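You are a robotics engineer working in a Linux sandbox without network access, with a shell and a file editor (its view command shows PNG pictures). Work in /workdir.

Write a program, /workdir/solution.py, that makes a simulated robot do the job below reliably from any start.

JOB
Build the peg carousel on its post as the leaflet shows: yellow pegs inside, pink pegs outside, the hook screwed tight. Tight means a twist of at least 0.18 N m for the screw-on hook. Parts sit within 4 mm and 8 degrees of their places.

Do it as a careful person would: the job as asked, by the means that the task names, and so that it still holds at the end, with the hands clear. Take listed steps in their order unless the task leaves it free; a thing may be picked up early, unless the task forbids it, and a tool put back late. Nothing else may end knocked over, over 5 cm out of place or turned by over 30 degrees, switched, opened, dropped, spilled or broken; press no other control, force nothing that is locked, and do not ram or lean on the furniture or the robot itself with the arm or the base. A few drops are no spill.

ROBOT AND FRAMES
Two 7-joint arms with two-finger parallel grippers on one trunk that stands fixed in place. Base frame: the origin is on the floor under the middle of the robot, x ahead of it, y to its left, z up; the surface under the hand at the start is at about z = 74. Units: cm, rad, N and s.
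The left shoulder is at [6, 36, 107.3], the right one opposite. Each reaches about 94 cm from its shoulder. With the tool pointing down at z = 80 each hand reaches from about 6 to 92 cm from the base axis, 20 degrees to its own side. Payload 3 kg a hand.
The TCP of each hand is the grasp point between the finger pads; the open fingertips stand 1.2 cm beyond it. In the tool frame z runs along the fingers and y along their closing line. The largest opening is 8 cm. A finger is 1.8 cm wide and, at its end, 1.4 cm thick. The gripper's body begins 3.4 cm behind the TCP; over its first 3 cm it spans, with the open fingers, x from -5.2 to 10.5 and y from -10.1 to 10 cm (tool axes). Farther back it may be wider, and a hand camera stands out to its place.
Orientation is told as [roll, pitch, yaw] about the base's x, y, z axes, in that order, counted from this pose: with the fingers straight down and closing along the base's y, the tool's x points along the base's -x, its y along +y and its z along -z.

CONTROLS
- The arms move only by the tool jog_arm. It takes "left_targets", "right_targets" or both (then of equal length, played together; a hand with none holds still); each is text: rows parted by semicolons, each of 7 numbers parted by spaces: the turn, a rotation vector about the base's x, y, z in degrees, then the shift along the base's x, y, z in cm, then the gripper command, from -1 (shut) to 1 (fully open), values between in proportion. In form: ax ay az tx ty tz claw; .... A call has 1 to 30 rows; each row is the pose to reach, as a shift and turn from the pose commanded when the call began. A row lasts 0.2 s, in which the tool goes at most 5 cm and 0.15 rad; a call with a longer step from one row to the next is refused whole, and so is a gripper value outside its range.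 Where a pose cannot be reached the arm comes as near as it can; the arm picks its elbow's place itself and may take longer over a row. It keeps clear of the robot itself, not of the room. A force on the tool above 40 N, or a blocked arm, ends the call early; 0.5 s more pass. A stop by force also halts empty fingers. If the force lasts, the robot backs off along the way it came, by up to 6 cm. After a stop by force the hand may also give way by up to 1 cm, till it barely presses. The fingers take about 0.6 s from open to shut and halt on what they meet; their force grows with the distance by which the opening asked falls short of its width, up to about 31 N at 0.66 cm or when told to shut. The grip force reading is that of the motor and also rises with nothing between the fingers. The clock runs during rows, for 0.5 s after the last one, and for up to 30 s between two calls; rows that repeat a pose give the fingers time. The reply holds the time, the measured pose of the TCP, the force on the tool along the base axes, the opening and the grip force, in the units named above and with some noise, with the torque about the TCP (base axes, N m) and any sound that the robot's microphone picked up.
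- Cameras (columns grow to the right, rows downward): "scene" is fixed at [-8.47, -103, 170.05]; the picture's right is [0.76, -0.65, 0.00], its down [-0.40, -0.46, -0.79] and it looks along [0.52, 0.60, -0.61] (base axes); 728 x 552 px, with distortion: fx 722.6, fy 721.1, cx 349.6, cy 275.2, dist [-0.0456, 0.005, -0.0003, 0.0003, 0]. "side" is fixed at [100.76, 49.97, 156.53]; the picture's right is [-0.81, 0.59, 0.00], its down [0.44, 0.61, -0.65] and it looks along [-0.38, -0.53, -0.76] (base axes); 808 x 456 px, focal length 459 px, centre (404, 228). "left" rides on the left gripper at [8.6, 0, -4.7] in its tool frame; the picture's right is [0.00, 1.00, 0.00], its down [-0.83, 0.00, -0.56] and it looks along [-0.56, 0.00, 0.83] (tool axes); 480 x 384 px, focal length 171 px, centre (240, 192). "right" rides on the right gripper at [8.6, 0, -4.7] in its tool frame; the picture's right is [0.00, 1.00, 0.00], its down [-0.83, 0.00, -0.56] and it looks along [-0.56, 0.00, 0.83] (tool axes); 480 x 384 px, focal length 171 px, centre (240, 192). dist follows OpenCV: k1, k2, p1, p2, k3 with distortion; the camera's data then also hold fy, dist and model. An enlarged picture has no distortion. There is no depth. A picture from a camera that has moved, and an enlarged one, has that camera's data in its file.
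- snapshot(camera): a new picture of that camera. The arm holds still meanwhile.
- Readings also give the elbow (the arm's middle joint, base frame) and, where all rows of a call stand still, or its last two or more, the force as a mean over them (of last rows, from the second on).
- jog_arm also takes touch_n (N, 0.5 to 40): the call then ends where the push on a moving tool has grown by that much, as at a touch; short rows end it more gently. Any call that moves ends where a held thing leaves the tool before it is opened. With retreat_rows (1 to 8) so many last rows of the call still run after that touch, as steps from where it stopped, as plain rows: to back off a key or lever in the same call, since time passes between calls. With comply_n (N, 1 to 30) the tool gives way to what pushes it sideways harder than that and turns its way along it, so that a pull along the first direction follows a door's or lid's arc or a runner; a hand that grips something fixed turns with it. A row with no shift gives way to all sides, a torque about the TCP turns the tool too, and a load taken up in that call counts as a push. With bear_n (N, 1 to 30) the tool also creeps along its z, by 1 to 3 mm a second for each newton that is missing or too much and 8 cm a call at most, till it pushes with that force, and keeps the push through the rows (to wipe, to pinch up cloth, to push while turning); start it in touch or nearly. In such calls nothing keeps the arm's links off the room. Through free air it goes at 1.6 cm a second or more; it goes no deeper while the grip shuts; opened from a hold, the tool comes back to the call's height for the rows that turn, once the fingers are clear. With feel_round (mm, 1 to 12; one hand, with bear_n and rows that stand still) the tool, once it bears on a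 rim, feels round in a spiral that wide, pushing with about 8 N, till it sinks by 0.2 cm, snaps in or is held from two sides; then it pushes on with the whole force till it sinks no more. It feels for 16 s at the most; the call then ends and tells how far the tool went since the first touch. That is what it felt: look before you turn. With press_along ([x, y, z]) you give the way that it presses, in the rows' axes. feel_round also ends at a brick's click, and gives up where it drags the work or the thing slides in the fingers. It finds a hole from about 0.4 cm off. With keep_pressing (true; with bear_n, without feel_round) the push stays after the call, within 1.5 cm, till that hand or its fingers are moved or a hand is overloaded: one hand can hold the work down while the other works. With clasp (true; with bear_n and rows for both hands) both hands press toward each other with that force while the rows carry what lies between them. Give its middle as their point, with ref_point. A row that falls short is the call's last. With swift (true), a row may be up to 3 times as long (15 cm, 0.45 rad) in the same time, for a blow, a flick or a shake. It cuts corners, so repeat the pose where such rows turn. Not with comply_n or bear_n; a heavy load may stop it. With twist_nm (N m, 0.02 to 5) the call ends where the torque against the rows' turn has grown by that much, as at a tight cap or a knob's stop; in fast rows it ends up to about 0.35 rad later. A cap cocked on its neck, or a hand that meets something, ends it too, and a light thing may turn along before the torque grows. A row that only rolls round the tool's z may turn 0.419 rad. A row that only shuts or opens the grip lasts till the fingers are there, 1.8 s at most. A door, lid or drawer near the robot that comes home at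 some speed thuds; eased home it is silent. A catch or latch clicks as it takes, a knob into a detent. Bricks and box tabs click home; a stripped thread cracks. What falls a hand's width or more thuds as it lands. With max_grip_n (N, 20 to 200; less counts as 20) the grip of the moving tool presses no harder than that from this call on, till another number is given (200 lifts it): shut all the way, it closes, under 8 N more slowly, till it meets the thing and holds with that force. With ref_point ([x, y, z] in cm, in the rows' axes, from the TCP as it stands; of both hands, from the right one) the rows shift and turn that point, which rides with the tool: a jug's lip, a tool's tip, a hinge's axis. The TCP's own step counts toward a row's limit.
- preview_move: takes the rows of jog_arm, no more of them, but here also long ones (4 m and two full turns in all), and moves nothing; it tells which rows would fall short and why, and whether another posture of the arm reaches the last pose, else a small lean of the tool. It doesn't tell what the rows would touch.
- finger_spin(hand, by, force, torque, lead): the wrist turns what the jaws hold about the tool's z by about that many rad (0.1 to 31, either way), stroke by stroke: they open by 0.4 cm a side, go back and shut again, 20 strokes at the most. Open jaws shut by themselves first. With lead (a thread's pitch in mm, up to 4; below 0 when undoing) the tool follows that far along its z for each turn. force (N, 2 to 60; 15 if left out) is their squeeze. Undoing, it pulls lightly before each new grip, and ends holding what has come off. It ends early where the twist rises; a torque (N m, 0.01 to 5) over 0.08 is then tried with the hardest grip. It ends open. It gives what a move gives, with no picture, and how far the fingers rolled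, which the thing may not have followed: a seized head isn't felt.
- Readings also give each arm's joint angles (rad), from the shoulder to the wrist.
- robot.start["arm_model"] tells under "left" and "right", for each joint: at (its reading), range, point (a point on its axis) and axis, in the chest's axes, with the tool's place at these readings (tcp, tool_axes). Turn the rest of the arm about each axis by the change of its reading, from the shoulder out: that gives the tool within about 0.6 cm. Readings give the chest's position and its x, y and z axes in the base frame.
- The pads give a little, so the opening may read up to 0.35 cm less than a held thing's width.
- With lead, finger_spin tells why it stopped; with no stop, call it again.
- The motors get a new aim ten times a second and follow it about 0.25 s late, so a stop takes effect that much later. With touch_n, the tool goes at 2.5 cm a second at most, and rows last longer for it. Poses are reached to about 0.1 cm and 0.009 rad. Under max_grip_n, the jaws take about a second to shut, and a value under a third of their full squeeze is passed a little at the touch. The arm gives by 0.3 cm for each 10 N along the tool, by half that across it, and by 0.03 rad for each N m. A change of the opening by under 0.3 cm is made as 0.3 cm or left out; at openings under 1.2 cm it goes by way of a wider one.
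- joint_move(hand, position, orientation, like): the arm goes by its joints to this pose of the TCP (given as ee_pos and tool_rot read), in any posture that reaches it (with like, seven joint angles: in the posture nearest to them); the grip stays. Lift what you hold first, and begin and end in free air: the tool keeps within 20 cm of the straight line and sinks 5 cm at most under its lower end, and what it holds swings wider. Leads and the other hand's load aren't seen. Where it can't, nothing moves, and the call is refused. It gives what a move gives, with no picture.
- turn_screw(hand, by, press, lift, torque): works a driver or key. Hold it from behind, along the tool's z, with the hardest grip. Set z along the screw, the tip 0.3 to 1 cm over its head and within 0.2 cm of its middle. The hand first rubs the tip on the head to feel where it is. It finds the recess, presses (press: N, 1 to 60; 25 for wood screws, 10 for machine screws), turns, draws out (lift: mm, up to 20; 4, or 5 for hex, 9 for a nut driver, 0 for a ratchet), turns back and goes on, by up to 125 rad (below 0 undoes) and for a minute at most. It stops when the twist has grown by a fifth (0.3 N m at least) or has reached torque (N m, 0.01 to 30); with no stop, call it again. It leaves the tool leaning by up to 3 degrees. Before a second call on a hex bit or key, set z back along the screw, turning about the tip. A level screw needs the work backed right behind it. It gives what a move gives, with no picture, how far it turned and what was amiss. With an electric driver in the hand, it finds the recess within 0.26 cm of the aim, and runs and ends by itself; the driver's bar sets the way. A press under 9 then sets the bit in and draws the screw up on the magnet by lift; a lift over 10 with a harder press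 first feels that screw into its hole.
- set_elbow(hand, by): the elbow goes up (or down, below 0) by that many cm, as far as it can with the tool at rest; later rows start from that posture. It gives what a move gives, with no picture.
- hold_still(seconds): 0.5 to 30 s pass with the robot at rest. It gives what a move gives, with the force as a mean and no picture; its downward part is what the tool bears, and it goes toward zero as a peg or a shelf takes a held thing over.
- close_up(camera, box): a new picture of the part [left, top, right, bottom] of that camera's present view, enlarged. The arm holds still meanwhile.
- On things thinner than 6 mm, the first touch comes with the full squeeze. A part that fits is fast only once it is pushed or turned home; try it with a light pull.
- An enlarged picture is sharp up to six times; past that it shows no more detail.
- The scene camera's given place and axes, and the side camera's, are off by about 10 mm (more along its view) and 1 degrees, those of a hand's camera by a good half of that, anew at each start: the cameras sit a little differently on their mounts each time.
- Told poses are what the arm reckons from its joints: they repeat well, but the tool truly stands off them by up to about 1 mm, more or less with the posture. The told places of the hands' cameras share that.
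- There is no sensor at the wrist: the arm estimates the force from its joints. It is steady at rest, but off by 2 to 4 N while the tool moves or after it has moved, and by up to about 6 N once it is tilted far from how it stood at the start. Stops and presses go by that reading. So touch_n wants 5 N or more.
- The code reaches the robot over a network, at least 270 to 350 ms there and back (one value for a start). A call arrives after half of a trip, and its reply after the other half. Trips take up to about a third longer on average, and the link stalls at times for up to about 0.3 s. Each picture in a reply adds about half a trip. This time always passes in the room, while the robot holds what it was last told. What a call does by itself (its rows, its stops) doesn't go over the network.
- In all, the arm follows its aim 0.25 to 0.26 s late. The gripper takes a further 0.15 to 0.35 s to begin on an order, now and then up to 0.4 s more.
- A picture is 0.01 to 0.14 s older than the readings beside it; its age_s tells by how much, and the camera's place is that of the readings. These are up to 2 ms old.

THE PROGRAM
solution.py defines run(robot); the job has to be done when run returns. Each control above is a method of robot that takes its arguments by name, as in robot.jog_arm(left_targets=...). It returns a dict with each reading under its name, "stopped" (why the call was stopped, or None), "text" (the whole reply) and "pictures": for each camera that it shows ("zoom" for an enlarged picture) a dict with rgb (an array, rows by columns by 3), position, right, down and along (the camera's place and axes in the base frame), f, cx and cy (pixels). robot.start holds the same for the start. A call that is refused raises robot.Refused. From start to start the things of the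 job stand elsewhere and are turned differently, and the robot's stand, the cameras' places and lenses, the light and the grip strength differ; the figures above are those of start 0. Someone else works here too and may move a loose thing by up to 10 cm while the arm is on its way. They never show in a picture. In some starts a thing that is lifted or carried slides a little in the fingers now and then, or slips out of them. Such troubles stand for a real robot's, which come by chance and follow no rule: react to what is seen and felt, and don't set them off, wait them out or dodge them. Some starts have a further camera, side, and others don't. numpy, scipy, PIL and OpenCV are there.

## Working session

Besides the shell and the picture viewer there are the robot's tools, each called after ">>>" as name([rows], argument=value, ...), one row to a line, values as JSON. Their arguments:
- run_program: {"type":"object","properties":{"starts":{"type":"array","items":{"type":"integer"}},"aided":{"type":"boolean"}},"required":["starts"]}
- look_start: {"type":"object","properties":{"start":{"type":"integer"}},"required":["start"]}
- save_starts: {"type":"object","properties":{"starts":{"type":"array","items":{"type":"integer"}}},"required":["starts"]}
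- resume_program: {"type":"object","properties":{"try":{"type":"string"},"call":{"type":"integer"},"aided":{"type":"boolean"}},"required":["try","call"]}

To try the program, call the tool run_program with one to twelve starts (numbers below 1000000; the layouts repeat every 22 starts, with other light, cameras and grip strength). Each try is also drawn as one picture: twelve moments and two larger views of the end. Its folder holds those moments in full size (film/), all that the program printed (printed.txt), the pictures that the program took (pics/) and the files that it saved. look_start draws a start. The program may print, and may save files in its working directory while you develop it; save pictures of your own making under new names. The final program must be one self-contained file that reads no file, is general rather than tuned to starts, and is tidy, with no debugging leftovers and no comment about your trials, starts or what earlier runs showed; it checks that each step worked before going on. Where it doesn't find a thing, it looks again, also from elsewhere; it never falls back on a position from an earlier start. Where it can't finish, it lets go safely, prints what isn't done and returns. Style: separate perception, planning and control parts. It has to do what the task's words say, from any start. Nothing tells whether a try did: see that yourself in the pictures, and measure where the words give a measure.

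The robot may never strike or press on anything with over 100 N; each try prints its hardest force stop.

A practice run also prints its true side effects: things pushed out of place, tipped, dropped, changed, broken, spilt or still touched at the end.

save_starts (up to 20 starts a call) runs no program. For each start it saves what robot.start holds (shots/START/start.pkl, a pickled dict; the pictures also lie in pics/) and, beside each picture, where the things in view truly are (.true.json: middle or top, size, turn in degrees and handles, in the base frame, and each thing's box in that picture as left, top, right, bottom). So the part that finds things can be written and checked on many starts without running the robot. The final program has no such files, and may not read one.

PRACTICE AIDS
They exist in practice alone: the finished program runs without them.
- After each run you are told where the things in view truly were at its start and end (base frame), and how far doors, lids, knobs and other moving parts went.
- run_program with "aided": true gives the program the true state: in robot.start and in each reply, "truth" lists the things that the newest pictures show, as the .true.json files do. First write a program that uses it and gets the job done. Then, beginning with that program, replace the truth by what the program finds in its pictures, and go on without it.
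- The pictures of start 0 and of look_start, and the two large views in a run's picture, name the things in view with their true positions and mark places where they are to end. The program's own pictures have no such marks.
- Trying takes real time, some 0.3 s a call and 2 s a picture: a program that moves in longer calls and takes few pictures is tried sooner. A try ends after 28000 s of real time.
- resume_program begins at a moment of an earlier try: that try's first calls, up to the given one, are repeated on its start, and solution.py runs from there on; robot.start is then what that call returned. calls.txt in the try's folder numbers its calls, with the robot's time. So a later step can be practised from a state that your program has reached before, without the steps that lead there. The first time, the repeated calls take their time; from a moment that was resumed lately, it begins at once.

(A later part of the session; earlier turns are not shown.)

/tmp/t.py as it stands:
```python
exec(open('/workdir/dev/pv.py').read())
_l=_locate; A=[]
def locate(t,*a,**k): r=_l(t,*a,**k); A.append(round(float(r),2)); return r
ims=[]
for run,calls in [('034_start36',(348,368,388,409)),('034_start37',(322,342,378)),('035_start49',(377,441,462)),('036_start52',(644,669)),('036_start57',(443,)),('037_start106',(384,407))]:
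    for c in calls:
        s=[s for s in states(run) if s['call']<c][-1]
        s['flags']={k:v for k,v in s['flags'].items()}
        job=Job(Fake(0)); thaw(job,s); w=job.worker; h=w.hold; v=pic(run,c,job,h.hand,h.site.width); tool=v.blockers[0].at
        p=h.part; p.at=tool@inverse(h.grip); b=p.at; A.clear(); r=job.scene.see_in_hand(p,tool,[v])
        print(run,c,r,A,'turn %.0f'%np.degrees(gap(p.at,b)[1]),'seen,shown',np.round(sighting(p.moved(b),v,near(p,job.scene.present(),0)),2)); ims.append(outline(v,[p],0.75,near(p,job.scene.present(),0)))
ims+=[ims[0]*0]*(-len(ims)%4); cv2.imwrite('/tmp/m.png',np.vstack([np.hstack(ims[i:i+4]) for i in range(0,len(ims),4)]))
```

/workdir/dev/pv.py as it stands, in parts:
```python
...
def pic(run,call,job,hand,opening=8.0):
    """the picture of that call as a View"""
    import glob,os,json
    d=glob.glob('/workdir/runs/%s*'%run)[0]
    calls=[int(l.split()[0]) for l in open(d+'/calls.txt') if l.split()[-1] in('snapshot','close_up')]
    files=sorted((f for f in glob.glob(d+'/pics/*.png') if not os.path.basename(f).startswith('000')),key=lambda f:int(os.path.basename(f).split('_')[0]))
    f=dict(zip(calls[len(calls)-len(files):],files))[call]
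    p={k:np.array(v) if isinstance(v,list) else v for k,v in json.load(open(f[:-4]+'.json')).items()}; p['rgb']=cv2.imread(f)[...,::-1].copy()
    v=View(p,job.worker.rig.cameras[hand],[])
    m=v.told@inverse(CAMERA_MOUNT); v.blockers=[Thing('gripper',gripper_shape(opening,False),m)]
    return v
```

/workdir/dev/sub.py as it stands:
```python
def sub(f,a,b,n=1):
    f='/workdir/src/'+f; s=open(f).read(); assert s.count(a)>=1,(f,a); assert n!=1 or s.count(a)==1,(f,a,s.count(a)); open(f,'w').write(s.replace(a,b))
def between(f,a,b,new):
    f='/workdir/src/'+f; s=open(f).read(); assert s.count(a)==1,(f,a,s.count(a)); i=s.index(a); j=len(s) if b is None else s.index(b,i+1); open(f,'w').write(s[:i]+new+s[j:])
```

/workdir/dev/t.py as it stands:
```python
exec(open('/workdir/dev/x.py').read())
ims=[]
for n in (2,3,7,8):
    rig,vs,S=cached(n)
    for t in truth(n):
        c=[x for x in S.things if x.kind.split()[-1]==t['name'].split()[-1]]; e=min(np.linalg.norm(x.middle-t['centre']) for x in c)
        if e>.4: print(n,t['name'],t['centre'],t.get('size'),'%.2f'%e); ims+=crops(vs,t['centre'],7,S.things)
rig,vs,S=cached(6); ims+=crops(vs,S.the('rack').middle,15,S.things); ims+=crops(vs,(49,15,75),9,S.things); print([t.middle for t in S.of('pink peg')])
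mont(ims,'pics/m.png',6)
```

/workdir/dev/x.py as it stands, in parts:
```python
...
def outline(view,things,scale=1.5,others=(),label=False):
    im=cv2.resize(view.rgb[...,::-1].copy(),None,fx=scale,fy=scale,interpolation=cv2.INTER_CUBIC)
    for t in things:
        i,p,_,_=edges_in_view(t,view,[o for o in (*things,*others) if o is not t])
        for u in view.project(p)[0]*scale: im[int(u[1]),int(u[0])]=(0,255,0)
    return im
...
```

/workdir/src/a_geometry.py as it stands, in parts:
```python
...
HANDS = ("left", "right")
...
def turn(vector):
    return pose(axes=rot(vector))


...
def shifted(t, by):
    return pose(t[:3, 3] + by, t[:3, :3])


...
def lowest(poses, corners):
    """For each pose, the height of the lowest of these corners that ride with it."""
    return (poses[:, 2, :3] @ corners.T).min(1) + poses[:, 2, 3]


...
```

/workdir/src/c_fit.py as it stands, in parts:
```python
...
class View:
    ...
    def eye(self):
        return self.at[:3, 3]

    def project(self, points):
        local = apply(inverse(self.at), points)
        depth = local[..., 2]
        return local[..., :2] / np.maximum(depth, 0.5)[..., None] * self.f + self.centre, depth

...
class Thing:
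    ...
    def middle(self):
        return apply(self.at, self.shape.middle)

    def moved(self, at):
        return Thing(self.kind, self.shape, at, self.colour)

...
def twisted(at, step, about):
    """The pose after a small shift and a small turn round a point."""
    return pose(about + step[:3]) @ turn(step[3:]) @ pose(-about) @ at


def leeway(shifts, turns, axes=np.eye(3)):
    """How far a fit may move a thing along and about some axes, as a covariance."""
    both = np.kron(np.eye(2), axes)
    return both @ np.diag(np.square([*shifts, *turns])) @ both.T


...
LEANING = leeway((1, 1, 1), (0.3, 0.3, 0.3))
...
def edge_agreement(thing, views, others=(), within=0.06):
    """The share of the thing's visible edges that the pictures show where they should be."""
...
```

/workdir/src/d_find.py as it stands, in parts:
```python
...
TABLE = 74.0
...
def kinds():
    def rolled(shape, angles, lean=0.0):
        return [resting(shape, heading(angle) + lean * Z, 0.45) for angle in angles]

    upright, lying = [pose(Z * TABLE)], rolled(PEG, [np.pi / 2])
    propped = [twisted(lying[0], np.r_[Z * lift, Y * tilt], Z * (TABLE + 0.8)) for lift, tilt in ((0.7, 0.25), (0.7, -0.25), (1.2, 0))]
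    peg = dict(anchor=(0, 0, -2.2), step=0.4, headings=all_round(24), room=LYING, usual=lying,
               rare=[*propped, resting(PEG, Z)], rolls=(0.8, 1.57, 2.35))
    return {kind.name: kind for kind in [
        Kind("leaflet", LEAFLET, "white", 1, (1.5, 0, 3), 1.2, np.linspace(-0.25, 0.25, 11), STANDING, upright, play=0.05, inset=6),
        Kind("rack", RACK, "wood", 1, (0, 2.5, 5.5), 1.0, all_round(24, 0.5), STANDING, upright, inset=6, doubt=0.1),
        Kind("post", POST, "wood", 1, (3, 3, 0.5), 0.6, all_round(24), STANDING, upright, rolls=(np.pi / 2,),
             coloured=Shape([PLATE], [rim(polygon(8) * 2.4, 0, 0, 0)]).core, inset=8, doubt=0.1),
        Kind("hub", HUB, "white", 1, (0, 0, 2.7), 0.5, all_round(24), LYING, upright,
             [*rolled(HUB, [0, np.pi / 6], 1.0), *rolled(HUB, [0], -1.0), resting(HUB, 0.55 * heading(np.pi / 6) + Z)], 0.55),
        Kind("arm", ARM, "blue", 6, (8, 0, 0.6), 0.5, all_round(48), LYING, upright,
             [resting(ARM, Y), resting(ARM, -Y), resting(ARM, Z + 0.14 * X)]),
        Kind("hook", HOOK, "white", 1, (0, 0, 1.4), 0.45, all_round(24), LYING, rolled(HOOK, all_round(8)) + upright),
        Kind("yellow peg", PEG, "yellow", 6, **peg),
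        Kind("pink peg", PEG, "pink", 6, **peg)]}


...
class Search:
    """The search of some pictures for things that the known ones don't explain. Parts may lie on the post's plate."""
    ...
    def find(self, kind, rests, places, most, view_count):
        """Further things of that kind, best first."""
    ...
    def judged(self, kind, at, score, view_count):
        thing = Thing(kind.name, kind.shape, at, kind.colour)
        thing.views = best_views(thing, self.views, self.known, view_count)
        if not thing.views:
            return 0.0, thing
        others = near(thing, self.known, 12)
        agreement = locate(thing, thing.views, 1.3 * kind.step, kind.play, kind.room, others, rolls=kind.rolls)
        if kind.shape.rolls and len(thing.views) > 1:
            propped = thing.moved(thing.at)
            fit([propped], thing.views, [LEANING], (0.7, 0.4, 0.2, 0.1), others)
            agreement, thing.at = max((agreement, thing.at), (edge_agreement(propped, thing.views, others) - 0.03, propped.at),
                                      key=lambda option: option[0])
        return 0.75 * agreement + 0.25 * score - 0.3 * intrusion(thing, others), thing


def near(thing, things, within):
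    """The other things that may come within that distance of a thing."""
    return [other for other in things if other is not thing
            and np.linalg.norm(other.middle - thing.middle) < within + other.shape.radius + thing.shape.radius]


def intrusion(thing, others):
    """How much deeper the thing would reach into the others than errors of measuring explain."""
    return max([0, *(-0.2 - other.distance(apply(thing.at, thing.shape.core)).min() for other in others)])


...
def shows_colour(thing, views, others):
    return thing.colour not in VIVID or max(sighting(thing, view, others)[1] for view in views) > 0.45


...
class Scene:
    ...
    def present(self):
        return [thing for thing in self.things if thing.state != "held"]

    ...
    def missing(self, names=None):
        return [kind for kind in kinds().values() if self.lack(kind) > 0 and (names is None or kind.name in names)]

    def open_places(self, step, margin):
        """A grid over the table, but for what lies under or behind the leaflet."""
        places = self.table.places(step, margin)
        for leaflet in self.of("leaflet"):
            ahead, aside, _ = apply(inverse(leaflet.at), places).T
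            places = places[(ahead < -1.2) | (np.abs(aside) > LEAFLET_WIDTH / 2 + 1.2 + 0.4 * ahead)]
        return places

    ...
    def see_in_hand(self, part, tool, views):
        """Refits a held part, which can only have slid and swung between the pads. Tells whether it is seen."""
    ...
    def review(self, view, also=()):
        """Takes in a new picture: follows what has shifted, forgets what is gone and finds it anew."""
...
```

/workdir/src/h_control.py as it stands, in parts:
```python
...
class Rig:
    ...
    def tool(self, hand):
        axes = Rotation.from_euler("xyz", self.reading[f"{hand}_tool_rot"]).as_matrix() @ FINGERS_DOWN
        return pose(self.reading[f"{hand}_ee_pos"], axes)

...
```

View /tmp/m.png

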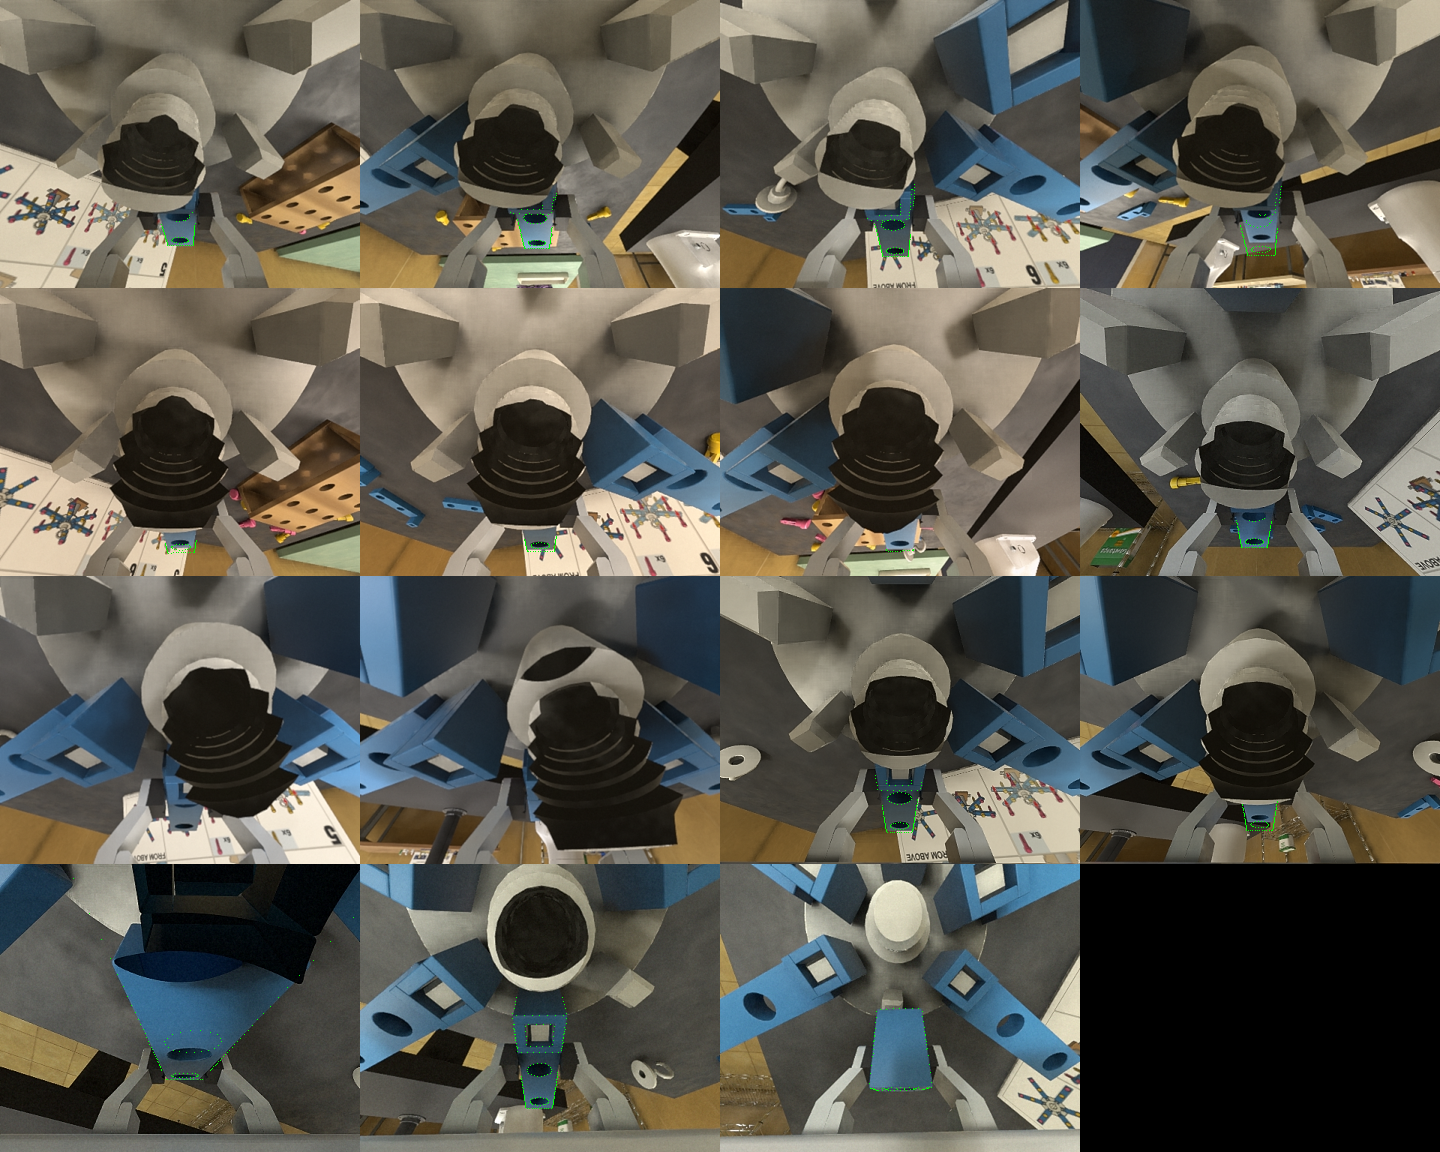

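```bash
cd /workdir && cat > /tmp/e.py <<'EOF'
exec(open('/workdir/dev/sub.py').read())
between('d_find.py','    def see_in_hand(','    def review(','''    def see_in_hand(self, part, tool, views):
        """Refits a held part, which can only have slid and swung between the pads. Tells whether it is seen."""
        def fitted(swing):
            trial = part.moved(twisted(part.at, np.r_[0, 0, 0, swing * tool[:3, 1]], tool[:3, 3]))
            agreement = locate(trial, views, 1.8, 0.4, room, (), tool @ turn(X * np.pi / 2), kinds()[part.kind].rolls)
            return (agreement - 0.2) * shows_colour(trial, views, ()) if swing else agreement, trial.at

        room = leeway((0.6, 0.08, 0.6), (0.04, 0.25, 0.03), tool[:3, :3])
        tries = [fitted(0)]
        if tries[0][0] < 0.7:
            tries += [fitted(swing) for swing in (0.7, -0.7, 1.4, -1.4)]
        agreement, at = max(tries, key=lambda option: option[0])
        if agreement > 0.6:
            part.at = at
        return agreement > 0.6

''')
EOF
python3 /tmp/e.py; python3 /tmp/t.py | cut -c1-80; grep -c . runs/037_start106/calls.txt; awk '$1>=414 && $1<=470 && ($NF=="snapshot"||$NF=="close_up"){printf "%s:%s ",$1,$NF}' runs/037_start106/calls.txt; sed -n 1,300p src/a_geometry.py | grep -n "class Shape" -A75 | cut -d- -f2-
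```

```text
034_start36 348 True [0.61, 0.25, 0.2, 0.16, 0.22] turn 4 seen,shown [0.48 0.59]
034_start36 368 False [0.44, 0.31, 0.29, 0.2, 0.37] turn 0 seen,shown [0.62 0.48
034_start36 388 False [0.57, 0.46, 0.23, 0.3, 0.4] turn 0 seen,shown [0.65 0.45]
034_start36 409 False [0.41, 0.42, 0.19, 0.23, 0.22] turn 0 seen,shown [0.58 0.5
034_start37 322 False [0.18, 0.22, 0.14, 0.15, 0.17] turn 0 seen,shown [0.08 0.2
034_start37 342 False [0.34, 0.4, 0.18, 0.16, 0.17] turn 0 seen,shown [0.1  0.11
034_start37 378 False [0.35, 0.14, 0.18, 0.13, 0.16] turn 0 seen,shown [0. 0.]
035_start49 377 False [0.54, 0.41, 0.23, 0.2, 0.14] turn 0 seen,shown [0.42 0.91
035_start49 441 False [0.49, 0.37, 0.28, 0.09, 0.3] turn 0 seen,shown [0. 0.]
035_start49 462 False [0.38, 0.19, 0.19, 0.12, 0.1] turn 0 seen,shown [0. 0.]
036_start52 644 False [0.54, 0.44, 0.41, 0.3, 0.49] turn 0 seen,shown [0.6  0.33
036_start52 669 False [0.33, 0.37, 0.2, 0.11, 0.19] turn 0 seen,shown [0.42 0.46
036_start57 443 False [0.36, 0.41, 0.29, 0.03, 0.27] turn 0 seen,shown [0.75 0.7
037_start106 384 True [0.91] turn 1 seen,shown [0.83 0.97]
037_start106 407 True [0.26, 0.98, 0.36, 0.73, 0.18] turn 36 seen,shown [0.88 0.
526
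414:close_up 417:snapshot 420:snapshot 421:close_up 422:snapshot 425:snapshot 437:snapshot 438:close_up 439:snapshot 446:snapshot 447:close_up 448:snapshot 451:snapshot 452:close_up 453:snapshot 456:snapshot 457:close_up 458:snapshot 461:snapshot 467:snapshot 468:close_up 469:snapshot 213:class Shape:
    """A thing as convex solids plus the rims of its holes, with what is needed to find it in a picture."""

    def __init__(self, solids, rims=(), spacing=0.25, soft=(), rolls=False):
        self.solids, self.rims, self.rolls = [*solids, *soft], rims, rolls
        edges = [edge for solid in solids for edge in solid.edges()]
        edges += [(*edge[:4], False) for solid in soft for edge in solid.edges()
                  if abs(unit(edge[1] - edge[0]) @ solid.axis) > 0.5]
        edges += [(a, b, Z, Z, True) for line in rims for a, b in zip(line, np.roll(line, -1, axis=0))]
        rows = [(a + share * (b - a), unit(b - a), n1, n2, [crease, np.linalg.norm(b - a) / len(shares), 0])
                for a, b, n1, n2, crease in edges
                for shares in [pieces(np.linalg.norm(b - a), spacing)] for share in shares]
        self.points, self.tangents, self.normal1, self.normal2, extra = np.array(rows).transpose(1, 0, 2)
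        self.crease, self.length = extra[:, 0] > 0, extra[:, 1]
        self.planes = np.vstack([solid.planes for solid in self.solids])
        self.starts = np.cumsum([0] + [len(solid.planes) for solid in self.solids[:-1]])
        self.corners = np.vstack([solid.rings.reshape(-1, 3) for solid in self.solids])
        self.middle = (self.corners.min(0) + self.corners.max(0)) / 2
        self.radius = np.linalg.norm(self.corners - self.middle, axis=1).max()
        self.spacing = spacing

    @cached_property
    def skin(self):
        """Points spread evenly over the outer surface."""
        points = np.vstack([solid.skin(self.spacing * 1.2) for solid in self.solids])
        return thinned(points[self.distance(points) > -0.05], self.spacing * 1.2)

    @cached_property
    def rough_skin(self):
        return thinned(self.skin, 0.9)

    @cached_property
    def core(self):
        """A few dozen points a little under the surface, spread as widely as can be."""
        points = np.vstack([solid.skin(self.spacing) for solid in self.solids])
        middles = np.vstack([np.tile(solid.rings.mean((0, 1)), (len(solid.skin(self.spacing)), 1)) for solid in self.solids])
        points = points + np.clip(0.5 * (middles - points), -0.2, 0.2)
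        for line in self.rims:
            reach = np.linalg.norm(line - line.mean(0), axis=1).max() + 0.2
            points = points[np.linalg.norm((points - line.mean(0))[:, :2], axis=1) > reach]
        return spread_out(points, 48)

    def distance(self, points):
        """How far points lie outside the shape (a little short near its edges); below 0 inside."""
        return np.maximum.reduceat(points @ self.planes[:, :3].T + self.planes[:, 3], self.starts, axis=1).min(1)

    def hides(self, eye, points, shrink=0.02, beyond=1.0):
        """Whether the shape cuts the line from the eye to each point (or on, to `beyond` times as far)."""
        rays = points - eye
        to_middle = self.middle - eye
        near = np.linalg.norm(np.cross(unit(rays), to_middle), axis=1) < self.radius + 0.1 - min(shrink, 0)
        out = np.zeros(len(points), bool)
        if near.any():
            start = self.planes[:, :3] @ eye + self.planes[:, 3] + shrink
            slope = rays[near] @ self.planes[:, :3].T
            slope[np.abs(slope) < 1e-9] = 1e-9
            cut = -start / slope
            enter = np.maximum.reduceat(np.where(slope < 0, cut, 0), self.starts, axis=1)
            leave = np.minimum.reduceat(np.where(slope > 0, cut, beyond), self.starts, axis=1)
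            out[near] = (np.maximum(enter, 0) < np.minimum(leave, beyond)).any(1)
        return out

    def visible_edges(self, eye):
        """Indices of the edge points seen from the eye, and whether each lies on the contour against the background."""
        sight = eye - self.points
        front1, front2 = (sight * self.normal1).sum(1) > 0, (sight * self.normal2).sum(1) > 0
        index = np.flatnonzero((front1 != front2) | (front1 & front2 & self.crease))
        index = index[~self.hides(eye, self.points[index])]
        outward = self.outward(index, eye)
        contour = (front1 != front2)[index] & ~self.hides(eye, self.points[index] + 0.06 * outward, 0.0, 9.0)
        return index, outward, contour

    def outward(self, index, eye):
        """Directions across the edges and across the line of sight that point away from the body."""
        across = unit(np.cross(self.tangents[index], self.points[index] - eye))
        away = (across * (self.normal1[index] + self.normal2[index])).sum(1)
```

```bash
cd /workdir && cat src/h_control.py
```

```text
# ======================================================================================================================
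# Control: the calls to the robot
# ======================================================================================================================

class Trouble(Exception):
    """A step went wrong; it may be tried again."""


class Rig:
    """The robot's controls, in terms of poses."""

    def __init__(self, robot):
        self.robot = robot
        self.reading = robot.start
        chest = pose(self.reading["chest position"], np.transpose(self.reading["chest axes"]))
        self.chains = {hand: Chain(self.reading["arm_model"][hand], chest) for hand in HANDS}
        self.cameras = {hand: Camera() for hand in HANDS}
        self.claws = {hand: self.claw_for(self.opening(hand)) for hand in HANDS}

    @staticmethod
    def claw_for(opening):
        return float(np.clip(2 * opening / MAX_OPENING - 1, -1, 1))

    def tool(self, hand):
        axes = Rotation.from_euler("xyz", self.reading[f"{hand}_tool_rot"]).as_matrix() @ FINGERS_DOWN
        return pose(self.reading[f"{hand}_ee_pos"], axes)

    def joints(self, hand):
        return np.array(self.reading[f"{hand}_joint angles"])

    def opening(self, hand):
        return self.reading[f"{hand}_opening"]

    def force(self, hand):
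        return np.array(self.reading[f"{hand}_wrist_force"])

    def twist(self, hand):
        """The torque against a clockwise turn, taken at rest."""
        self.call("hold_still", seconds=0.5)
        return self.reading[f"{hand}_ft_torque"][2]

    def gripper(self, hand, with_camera=True):
        return Thing("gripper", gripper_shape(self.opening(hand), with_camera), self.tool(hand))

    @property
    def stopped(self):
        return self.reading["stopped"]

    def call(self, name, **given):
        try:
            self.reading = getattr(self.robot, name)(**given)
        except self.robot.Refused as refusal:
            raise Trouble(f"{name} was refused: {refusal}") from None

    def rows(self, hand, path):
        start, turns = self.tool(hand), [np.zeros(3)]
        for at in path:
            short = rotvec(at[:3, :3] @ start[:3, :3].T)
            turns.append(min(short, short - 2 * np.pi * unit(short), key=lambda way: np.linalg.norm(way - turns[-1])))
        return [(*np.degrees(way), *(at[:3, 3] - start[:3, 3]), self.claws[hand]) for way, at in zip(turns[1:], path)]

    @staticmethod
    def targets(hand, rows):
        return {f"{hand}_targets": "; ".join(" ".join(f"{value:.3f}" for value in row) for row in rows)}

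    def jog(self, hand, rows, **options):
        self.call("jog_arm", **self.targets(hand, rows), **options)

    def reached(self, hand, target):
        far, angle = gap(self.tool(hand), target)
        return not self.stopped and far < 0.5 and angle < 0.04

    def can_glide(self, hand, path):
        """Whether the arm can follow these poses from its present posture."""
        some = path[np.unique(np.linspace(0, len(path) - 1, 20).astype(int))]
        return "short" not in self.robot.preview_move(**self.targets(hand, self.rows(hand, some)))["text"]

    def glide(self, hand, *targets, step=3.5, swing=0.13, **options):
        """Straight on through these tool poses. Tells whether the tool got to the last one."""
        path = evenly(steps_through([self.tool(hand), *targets], step / 4, swing / 4), self.tool(hand), step, swing)
        for first in range(0, len(path), 30):
            self.jog(hand, self.rows(hand, path[first:first + 30]), **options)
            if self.stopped:
                break
        return self.reached(hand, targets[-1])

    def swing(self, hand, target, posture):
        """By the joints to a tool pose. Tells whether the tool got there."""
        angles = Rotation.from_matrix(target[:3, :3] @ FINGERS_DOWN).as_euler("xyz")
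        try:
            self.call("joint_move", hand=hand, position=target[:3, 3].tolist(), orientation=angles.tolist(),
                      like=posture.tolist())
        except Trouble:
            return False
        return self.reached(hand, target)

    def follow(self, hand, route):
        """Along a route, by the joints where the arm can't glide along it. Tells whether the tool got to its end."""
        path, postures = route.path, route.postures
        if not (route.plain and self.can_glide(hand, path)):
            return all(self.swing(hand, path[k], postures[k]) for k in milestones(postures))
        if self.glide(hand, *path):
            self.mind_elbow(hand, postures[-1])
        return self.reached(hand, path[-1])

    def mind_elbow(self, hand, posture):
        """Raises the elbow if it has sunk away from where this posture has it."""
        now, planned = self.chains[hand].forward([self.joints(hand), posture])[1][:, 3]
        if np.linalg.norm(planned - now) > 6 and planned[2] > now[2] + 0.5:
            self.call("set_elbow", hand=hand, by=planned[2] - now[2])

    def set_opening(self, hand, opening):
        self.claws[hand] = self.claw_for(opening)
        self.jog(hand, [(0, 0, 0, 0, 0, 0, self.claws[hand])] * 2)

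    def shut(self, hand):
        """Grips with full force and gives the opening that is left."""
        self.set_opening(hand, 0)
        return self.opening(hand)

    def view(self, hand, point=None, radius=None):
        """A picture from the hand's camera: the whole view, or the ball of that radius round a point enlarged."""
        if point is None:
            picture = self.robot.snapshot(camera=hand)["pictures"][hand]
        else:
            picture = self.robot.close_up(camera=hand, box=self.zoom_box(hand, point, radius))["pictures"]["zoom"]
        return self.as_view(hand, picture)

    def as_view(self, hand, picture):
        return View(picture, self.cameras[hand], [self.gripper(hand, False), self.gripper(OTHER[hand])])

    def zoom_box(self, hand, point, radius):
        lens = self.robot.start["pictures"][hand]
        size = np.array(lens["rgb"].shape[1::-1])
        local = apply(inverse(self.tool(hand) @ CAMERA_MOUNT @ self.cameras[hand].correction), point)
        depth = max(local[2], 1.0)
        middle = local[:2] / depth * lens["f"] + (lens["cx"], lens["cy"])
        half = size / 2 * np.clip(2 * radius * lens["f"] * np.linalg.norm(local) / depth ** 2 / size[1], 1 / 6, 1)
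        middle = np.clip(middle, half, size - half)
        return [int(round(value)) for value in (*(middle - half), *(middle + half))]
```

```bash
cd /workdir && cat > /tmp/t.py <<'EOF'
exec(open('/workdir/dev/pv.py').read())
from dataclasses import replace
run='037_start106'; job=at(run,414); S=job.scene
lines=[l.split() for l in open('runs/%s/calls.txt'%run)]
snaps=[int(l[0]) for l in lines if l[-1]=='snapshot' and int(l[0])>414]
import glob,json
def anyview(c):
    for h in HANDS:
        v=pic(run,c,job,h)
    d=glob.glob('/workdir/runs/%s*'%run)[0]
    calls=[int(l.split()[0]) for l in open(d+'/calls.txt') if l.split()[-1] in('snapshot','close_up')]
    files=sorted((f for f in glob.glob(d+'/pics/*.png') if not os.path.basename(f).startswith('000')),key=lambda f:int(os.path.basename(f).split('_')[0]))
    f=dict(zip(calls[len(calls)-len(files):],files))[c]
    return pic(run,c,job,'left' if 'left' in f else 'right')
V={c:anyview(c) for c in snaps[:14]}
print({c:v.eye.round().tolist() for c,v in V.items()}); print([k.name for k in S.missing()])
W=[]; _j=Search.judged
def judged(self,*a): r=_j(self,*a); W.append(r); return r
Search.judged=judged
def best(tag,t0):
    w=sorted(W,key=lambda r:-r[0])[:2]; print(tag,len(W),[('%.2f'%a,t.middle.round(1).tolist(),'x_up %.2f'%t.at[2,0],len(t.views)) for a,t in w],'%.1fs'%(time.time()-t0)); W.clear()
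kind=kinds()['arm']
def leaning(kind):
    ats=[turn(Y*tilt)@rest for rest in (*kind.usual,*kind.rare) for tilt in (0.35,0.7,1.05,1.5,-0.35,-0.7,-1.05,-1.5)]
    return [shifted(at,Z*(TABLE-lowest(at[None],kind.shape.corners)[0])) for at in ats]
print([r[:3,0].round(2).tolist() for r in (*kind.usual,*kind.rare)],[r[:3,2].round(2).tolist() for r in (*kinds()['pink peg'].usual,*kinds()['pink peg'].rare)])
cs=list(V)
for n in (1,2,3):
  for i in range(0,10,2):
    vs=[V[c] for c in cs[i:i+n]]; t0=time.time()
    Search(vs,S.present()).find(kind,[*kind.usual,*kind.rare],S.open_places(.5,0),1,3); best('flat %s'%cs[i:i+n],t0); t0=time.time()
    Search(vs,S.present()).find(replace(kind,room=LEANING),leaning(kind),S.open_places(.5,0),1,3); best('   lean',t0)
EOF
python3 /tmp/t.py 2>&1 | cut -c1-330
```

```text
{417: [67.0, -26.0, 98.0], 420: [58.0, -26.0, 98.0], 422: [58.0, -26.0, 98.0], 425: [66.0, -26.0, 98.0], 437: [56.0, -26.0, 98.0], 439: [56.0, -26.0, 98.0], 446: [66.0, -25.0, 98.0], 448: [66.0, -25.0, 98.0], 451: [57.0, -27.0, 98.0], 453: [57.0, -27.0, 98.0], 456: [67.0, -27.0, 98.0], 458: [66.0, -27.0, 98.0], 461: [67.0, -26.0
['arm']
[[1.0, 0.0, 0.0], [0.0, -1.0, -0.0], [0.0, 1.0, -0.0], [0.99, 0.0, -0.14]] [[0.99, 0.0, 0.12], [0.99, 0.0, -0.13], [0.93, 0.0, 0.36], [0.99, 0.0, 0.12], [-0.0, 0.0, -1.0]]
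flat [417] 8 [('0.61', [60.9, -14.1, 75.4], 'x_up -0.00', 1), ('0.58', [60.9, -14.6, 75.4], 'x_up 0.00', 1)] 0.6s
   lean 32 [('0.80', [62.9, -17.2, 80.1], 'x_up -0.94', 1), ('0.68', [63.1, -19.1, 80.9], 'x_up -1.00', 1)] 2.7s
flat [422] 18 [('0.64', [67.1, -10.4, 75.4], 'x_up -0.00', 1), ('0.58', [65.3, -14.2, 75.3], 'x_up -0.00', 1)] 1.4s
   lean 32 [('0.67', [61.5, -19.8, 81.5], 'x_up 0.97', 1), ('0.67', [65.2, -14.5, 75.6], 'x_up 0.01', 1)] 3.0s
flat [437] 8 [('0.61', [65.8, -13.6, 75.4], 'x_up -0.00', 1), ('0.60', [67.4, -14.1, 75.4], 'x_up 0.00', 1)] 0.7s
   lean 32 [('0.70', [67.3, -14.8, 75.8], 'x_up -0.03', 1), ('0.68', [65.9, -14.0, 75.8], 'x_up 0.02', 1)] 3.1s
flat [446] 26 [('0.66', [56.9, -6.5, 75.4], 'x_up 0.00', 1), ('0.59', [58.4, -5.9, 75.4], 'x_up 0.00', 1)] 1.5s
   lean 33 [('0.83', [62.8, -17.0, 80.1], 'x_up -0.93', 1), ('0.68', [62.7, -17.1, 79.8], 'x_up 0.82', 1)] 2.6s
flat [451] 9 [('0.63', [65.2, -14.5, 75.3], 'x_up 0.00', 1), ('0.60', [65.3, -14.1, 75.4], 'x_up 0.00', 1)] 0.6s
   lean 32 [('0.76', [62.3, -19.6, 80.6], 'x_up 0.99', 1), ('0.76', [62.1, -19.1, 81.0], 'x_up 0.99', 1)] 2.2s
flat [417, 420] 14 [('0.47', [65.5, -14.3, 75.4], 'x_up 0.00', 1), ('0.46', [69.4, -5.6, 75.3], 'x_up -0.00', 1)] 1.1s
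   lean 32 [('0.78', [62.9, -16.9, 80.1], 'x_up -0.93', 2), ('0.74', [62.9, -18.4, 80.7], 'x_up -0.88', 2)] 4.1s
flat [422, 425] 14 [('0.51', [65.3, -14.2, 75.3], 'x_up -0.00', 1), ('0.47', [65.5, -14.4, 75.4], 'x_up 0.00', 1)] 1.3s
   lean 32 [('0.77', [62.9, -18.6, 80.7], 'x_up -0.90', 2), ('0.75', [62.9, -17.0, 80.1], 'x_up -0.93', 2)] 4.4s
flat [437, 439] 8 [('0.61', [65.8, -13.6, 75.4], 'x_up -0.01', 2), ('0.59', [65.8, -14.5, 75.4], 'x_up -0.00', 2)] 1.4s
   lean 32 [('0.65', [65.5, -13.4, 79.5], 'x_up 0.55', 2), ('0.63', [65.8, -14.3, 75.6], 'x_up 0.03', 2)] 6.0s
flat [446, 448] 26 [('0.71', [56.8, -6.4, 75.4], 'x_up 0.00', 2), ('0.65', [58.3, -5.8, 75.4], 'x_up 0.00', 2)] 3.1s
   lean 33 [('0.82', [62.8, -17.0, 80.1], 'x_up -0.93', 2), ('0.68', [61.3, -14.7, 77.3], 'x_up 0.22', 2)] 6.0s
flat [451, 453] 9 [('0.64', [65.2, -14.5, 75.3], 'x_up 0.00', 2), ('0.58', [66.8, -14.8, 75.4], 'x_up 0.00', 2)] 1.2s
   lean 32 [('0.77', [62.1, -19.1, 81.2], 'x_up 0.99', 2), ('0.77', [62.2, -19.6, 80.5], 'x_up 0.99', 2)] 4.7s
flat [417, 420, 422] 23 [('0.63', [70.3, -5.2, 74.7], 'x_up -0.14', 2), ('0.56', [67.1, -10.4, 75.4], 'x_up -0.00', 2)] 3.5s
   lean 32 [('0.76', [62.9, -17.0, 80.1], 'x_up -0.93', 3), ('0.72', [62.9, -18.4, 80.7], 'x_up -0.88', 3)] 7.1s
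flat [422, 425, 437] 26 [('0.48', [65.5, -14.2, 75.4], 'x_up -0.00', 2), ('0.47', [68.0, -10.1, 75.4], 'x_up -0.00', 2)] 3.9s
   lean 32 [('0.77', [62.9, -16.9, 80.1], 'x_up -0.92', 3), ('0.73', [62.9, -18.3, 80.6], 'x_up -0.88', 3)] 7.5s
flat [437, 439, 446] 15 [('0.53', [65.8, -13.9, 75.4], 'x_up -0.00', 2), ('0.52', [65.8, -14.5, 75.4], 'x_up -0.00', 2)] 2.7s
   lean 32 [('0.79', [62.9, -16.9, 80.1], 'x_up -0.93', 3), ('0.75', [62.8, -18.4, 80.7], 'x_up -0.88', 3)] 7.3s
flat [446, 448, 451] 24 [('0.70', [56.8, -6.4, 75.4], 'x_up 0.00', 2), ('0.63', [58.3, -5.8, 75.4], 'x_up 0.00', 2)] 2.9s
   lean 32 [('0.83', [62.9, -17.0, 80.0], 'x_up -0.93', 3), ('0.76', [62.9, -18.4, 80.6], 'x_up -0.88', 3)] 7.1s
flat [451, 453, 456] 7 [('0.47', [65.7, -14.2, 75.4], 'x_up -0.00', 2), ('0.39', [64.2, -14.6, 75.4], 'x_up 0.00', 3)] 1.3s
   lean 33 [('0.88', [62.9, -16.7, 80.1], 'x_up -0.91', 3), ('0.80', [63.0, -18.1, 80.9], 'x_up -0.90', 3)] 6.8s
```

```bash
cd /workdir && cat > /tmp/e.py <<'EOF'
exec(open('/workdir/dev/sub.py').read())
sub('d_find.py','''        if kind.shape.rolls and len(thing.views) > 1:''','''        if (kind.shape.rolls or kind.room is LEANING) and len(thing.views) > 1:''')
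EOF
python3 /tmp/e.py; python3 - <<'EOF'
s=open('/tmp/t.py').read().split("for n in (1,2,3):")[0]
s+='''
ims=[]
for i in (0,2,6,8):
    vs=[V[c] for c in cs[i:i+3]]; t0=time.time()
    Search(vs,S.present()).find(replace(kind,room=LEANING),leaning(kind),S.open_places(.5,0),1,3); w=sorted(W,key=lambda r:-r[0])[:2]; best('   lean',t0)
    for a,t in w:
        print('      agree %.2f intr %.2f'%(edge_agreement(t,t.views,S.present()),intrusion(t,near(t,S.present(),12))))
        v=t.views[0]; im=outline(v,[t],3,S.present()); u=(v.project(t.middle)[0]*3).astype(int); ims.append(cv2.getRectSubPix(im,(360,360),(float(u[0]),float(u[1]))))
cv2.imwrite('/tmp/m.png',np.vstack([np.hstack(ims[i:i+4]) for i in range(0,len(ims),4)]))
'''
open('/tmp/t2.py','w').write(s)
EOF
python3 /tmp/t2.py 2>&1 | tail -n +4 | cut -c1-230
```

```text
   lean 32 [('0.88', [62.9, -18.4, 80.7], 'x_up -0.92', 3), ('0.76', [62.9, -17.0, 80.1], 'x_up -0.93', 3)] 8.6s
      agree 0.91 intr 0.00
      agree 0.71 intr 0.00
   lean 32 [('0.88', [62.9, -18.4, 80.7], 'x_up -0.92', 3), ('0.77', [62.9, -16.9, 80.1], 'x_up -0.92', 3)] 9.1s
      agree 0.91 intr 0.00
      agree 0.71 intr 0.00
   lean 32 [('0.88', [62.8, -18.4, 80.7], 'x_up -0.92', 3), ('0.83', [62.9, -17.0, 80.0], 'x_up -0.93', 3)] 9.6s
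      agree 0.93 intr 0.00
      agree 0.83 intr 0.00
   lean 33 [('0.88', [62.9, -16.7, 80.1], 'x_up -0.91', 3), ('0.83', [62.9, -18.3, 80.6], 'x_up -0.92', 3)] 9.2s
      agree 0.89 intr 0.00
      agree 0.88 intr 0.00
```

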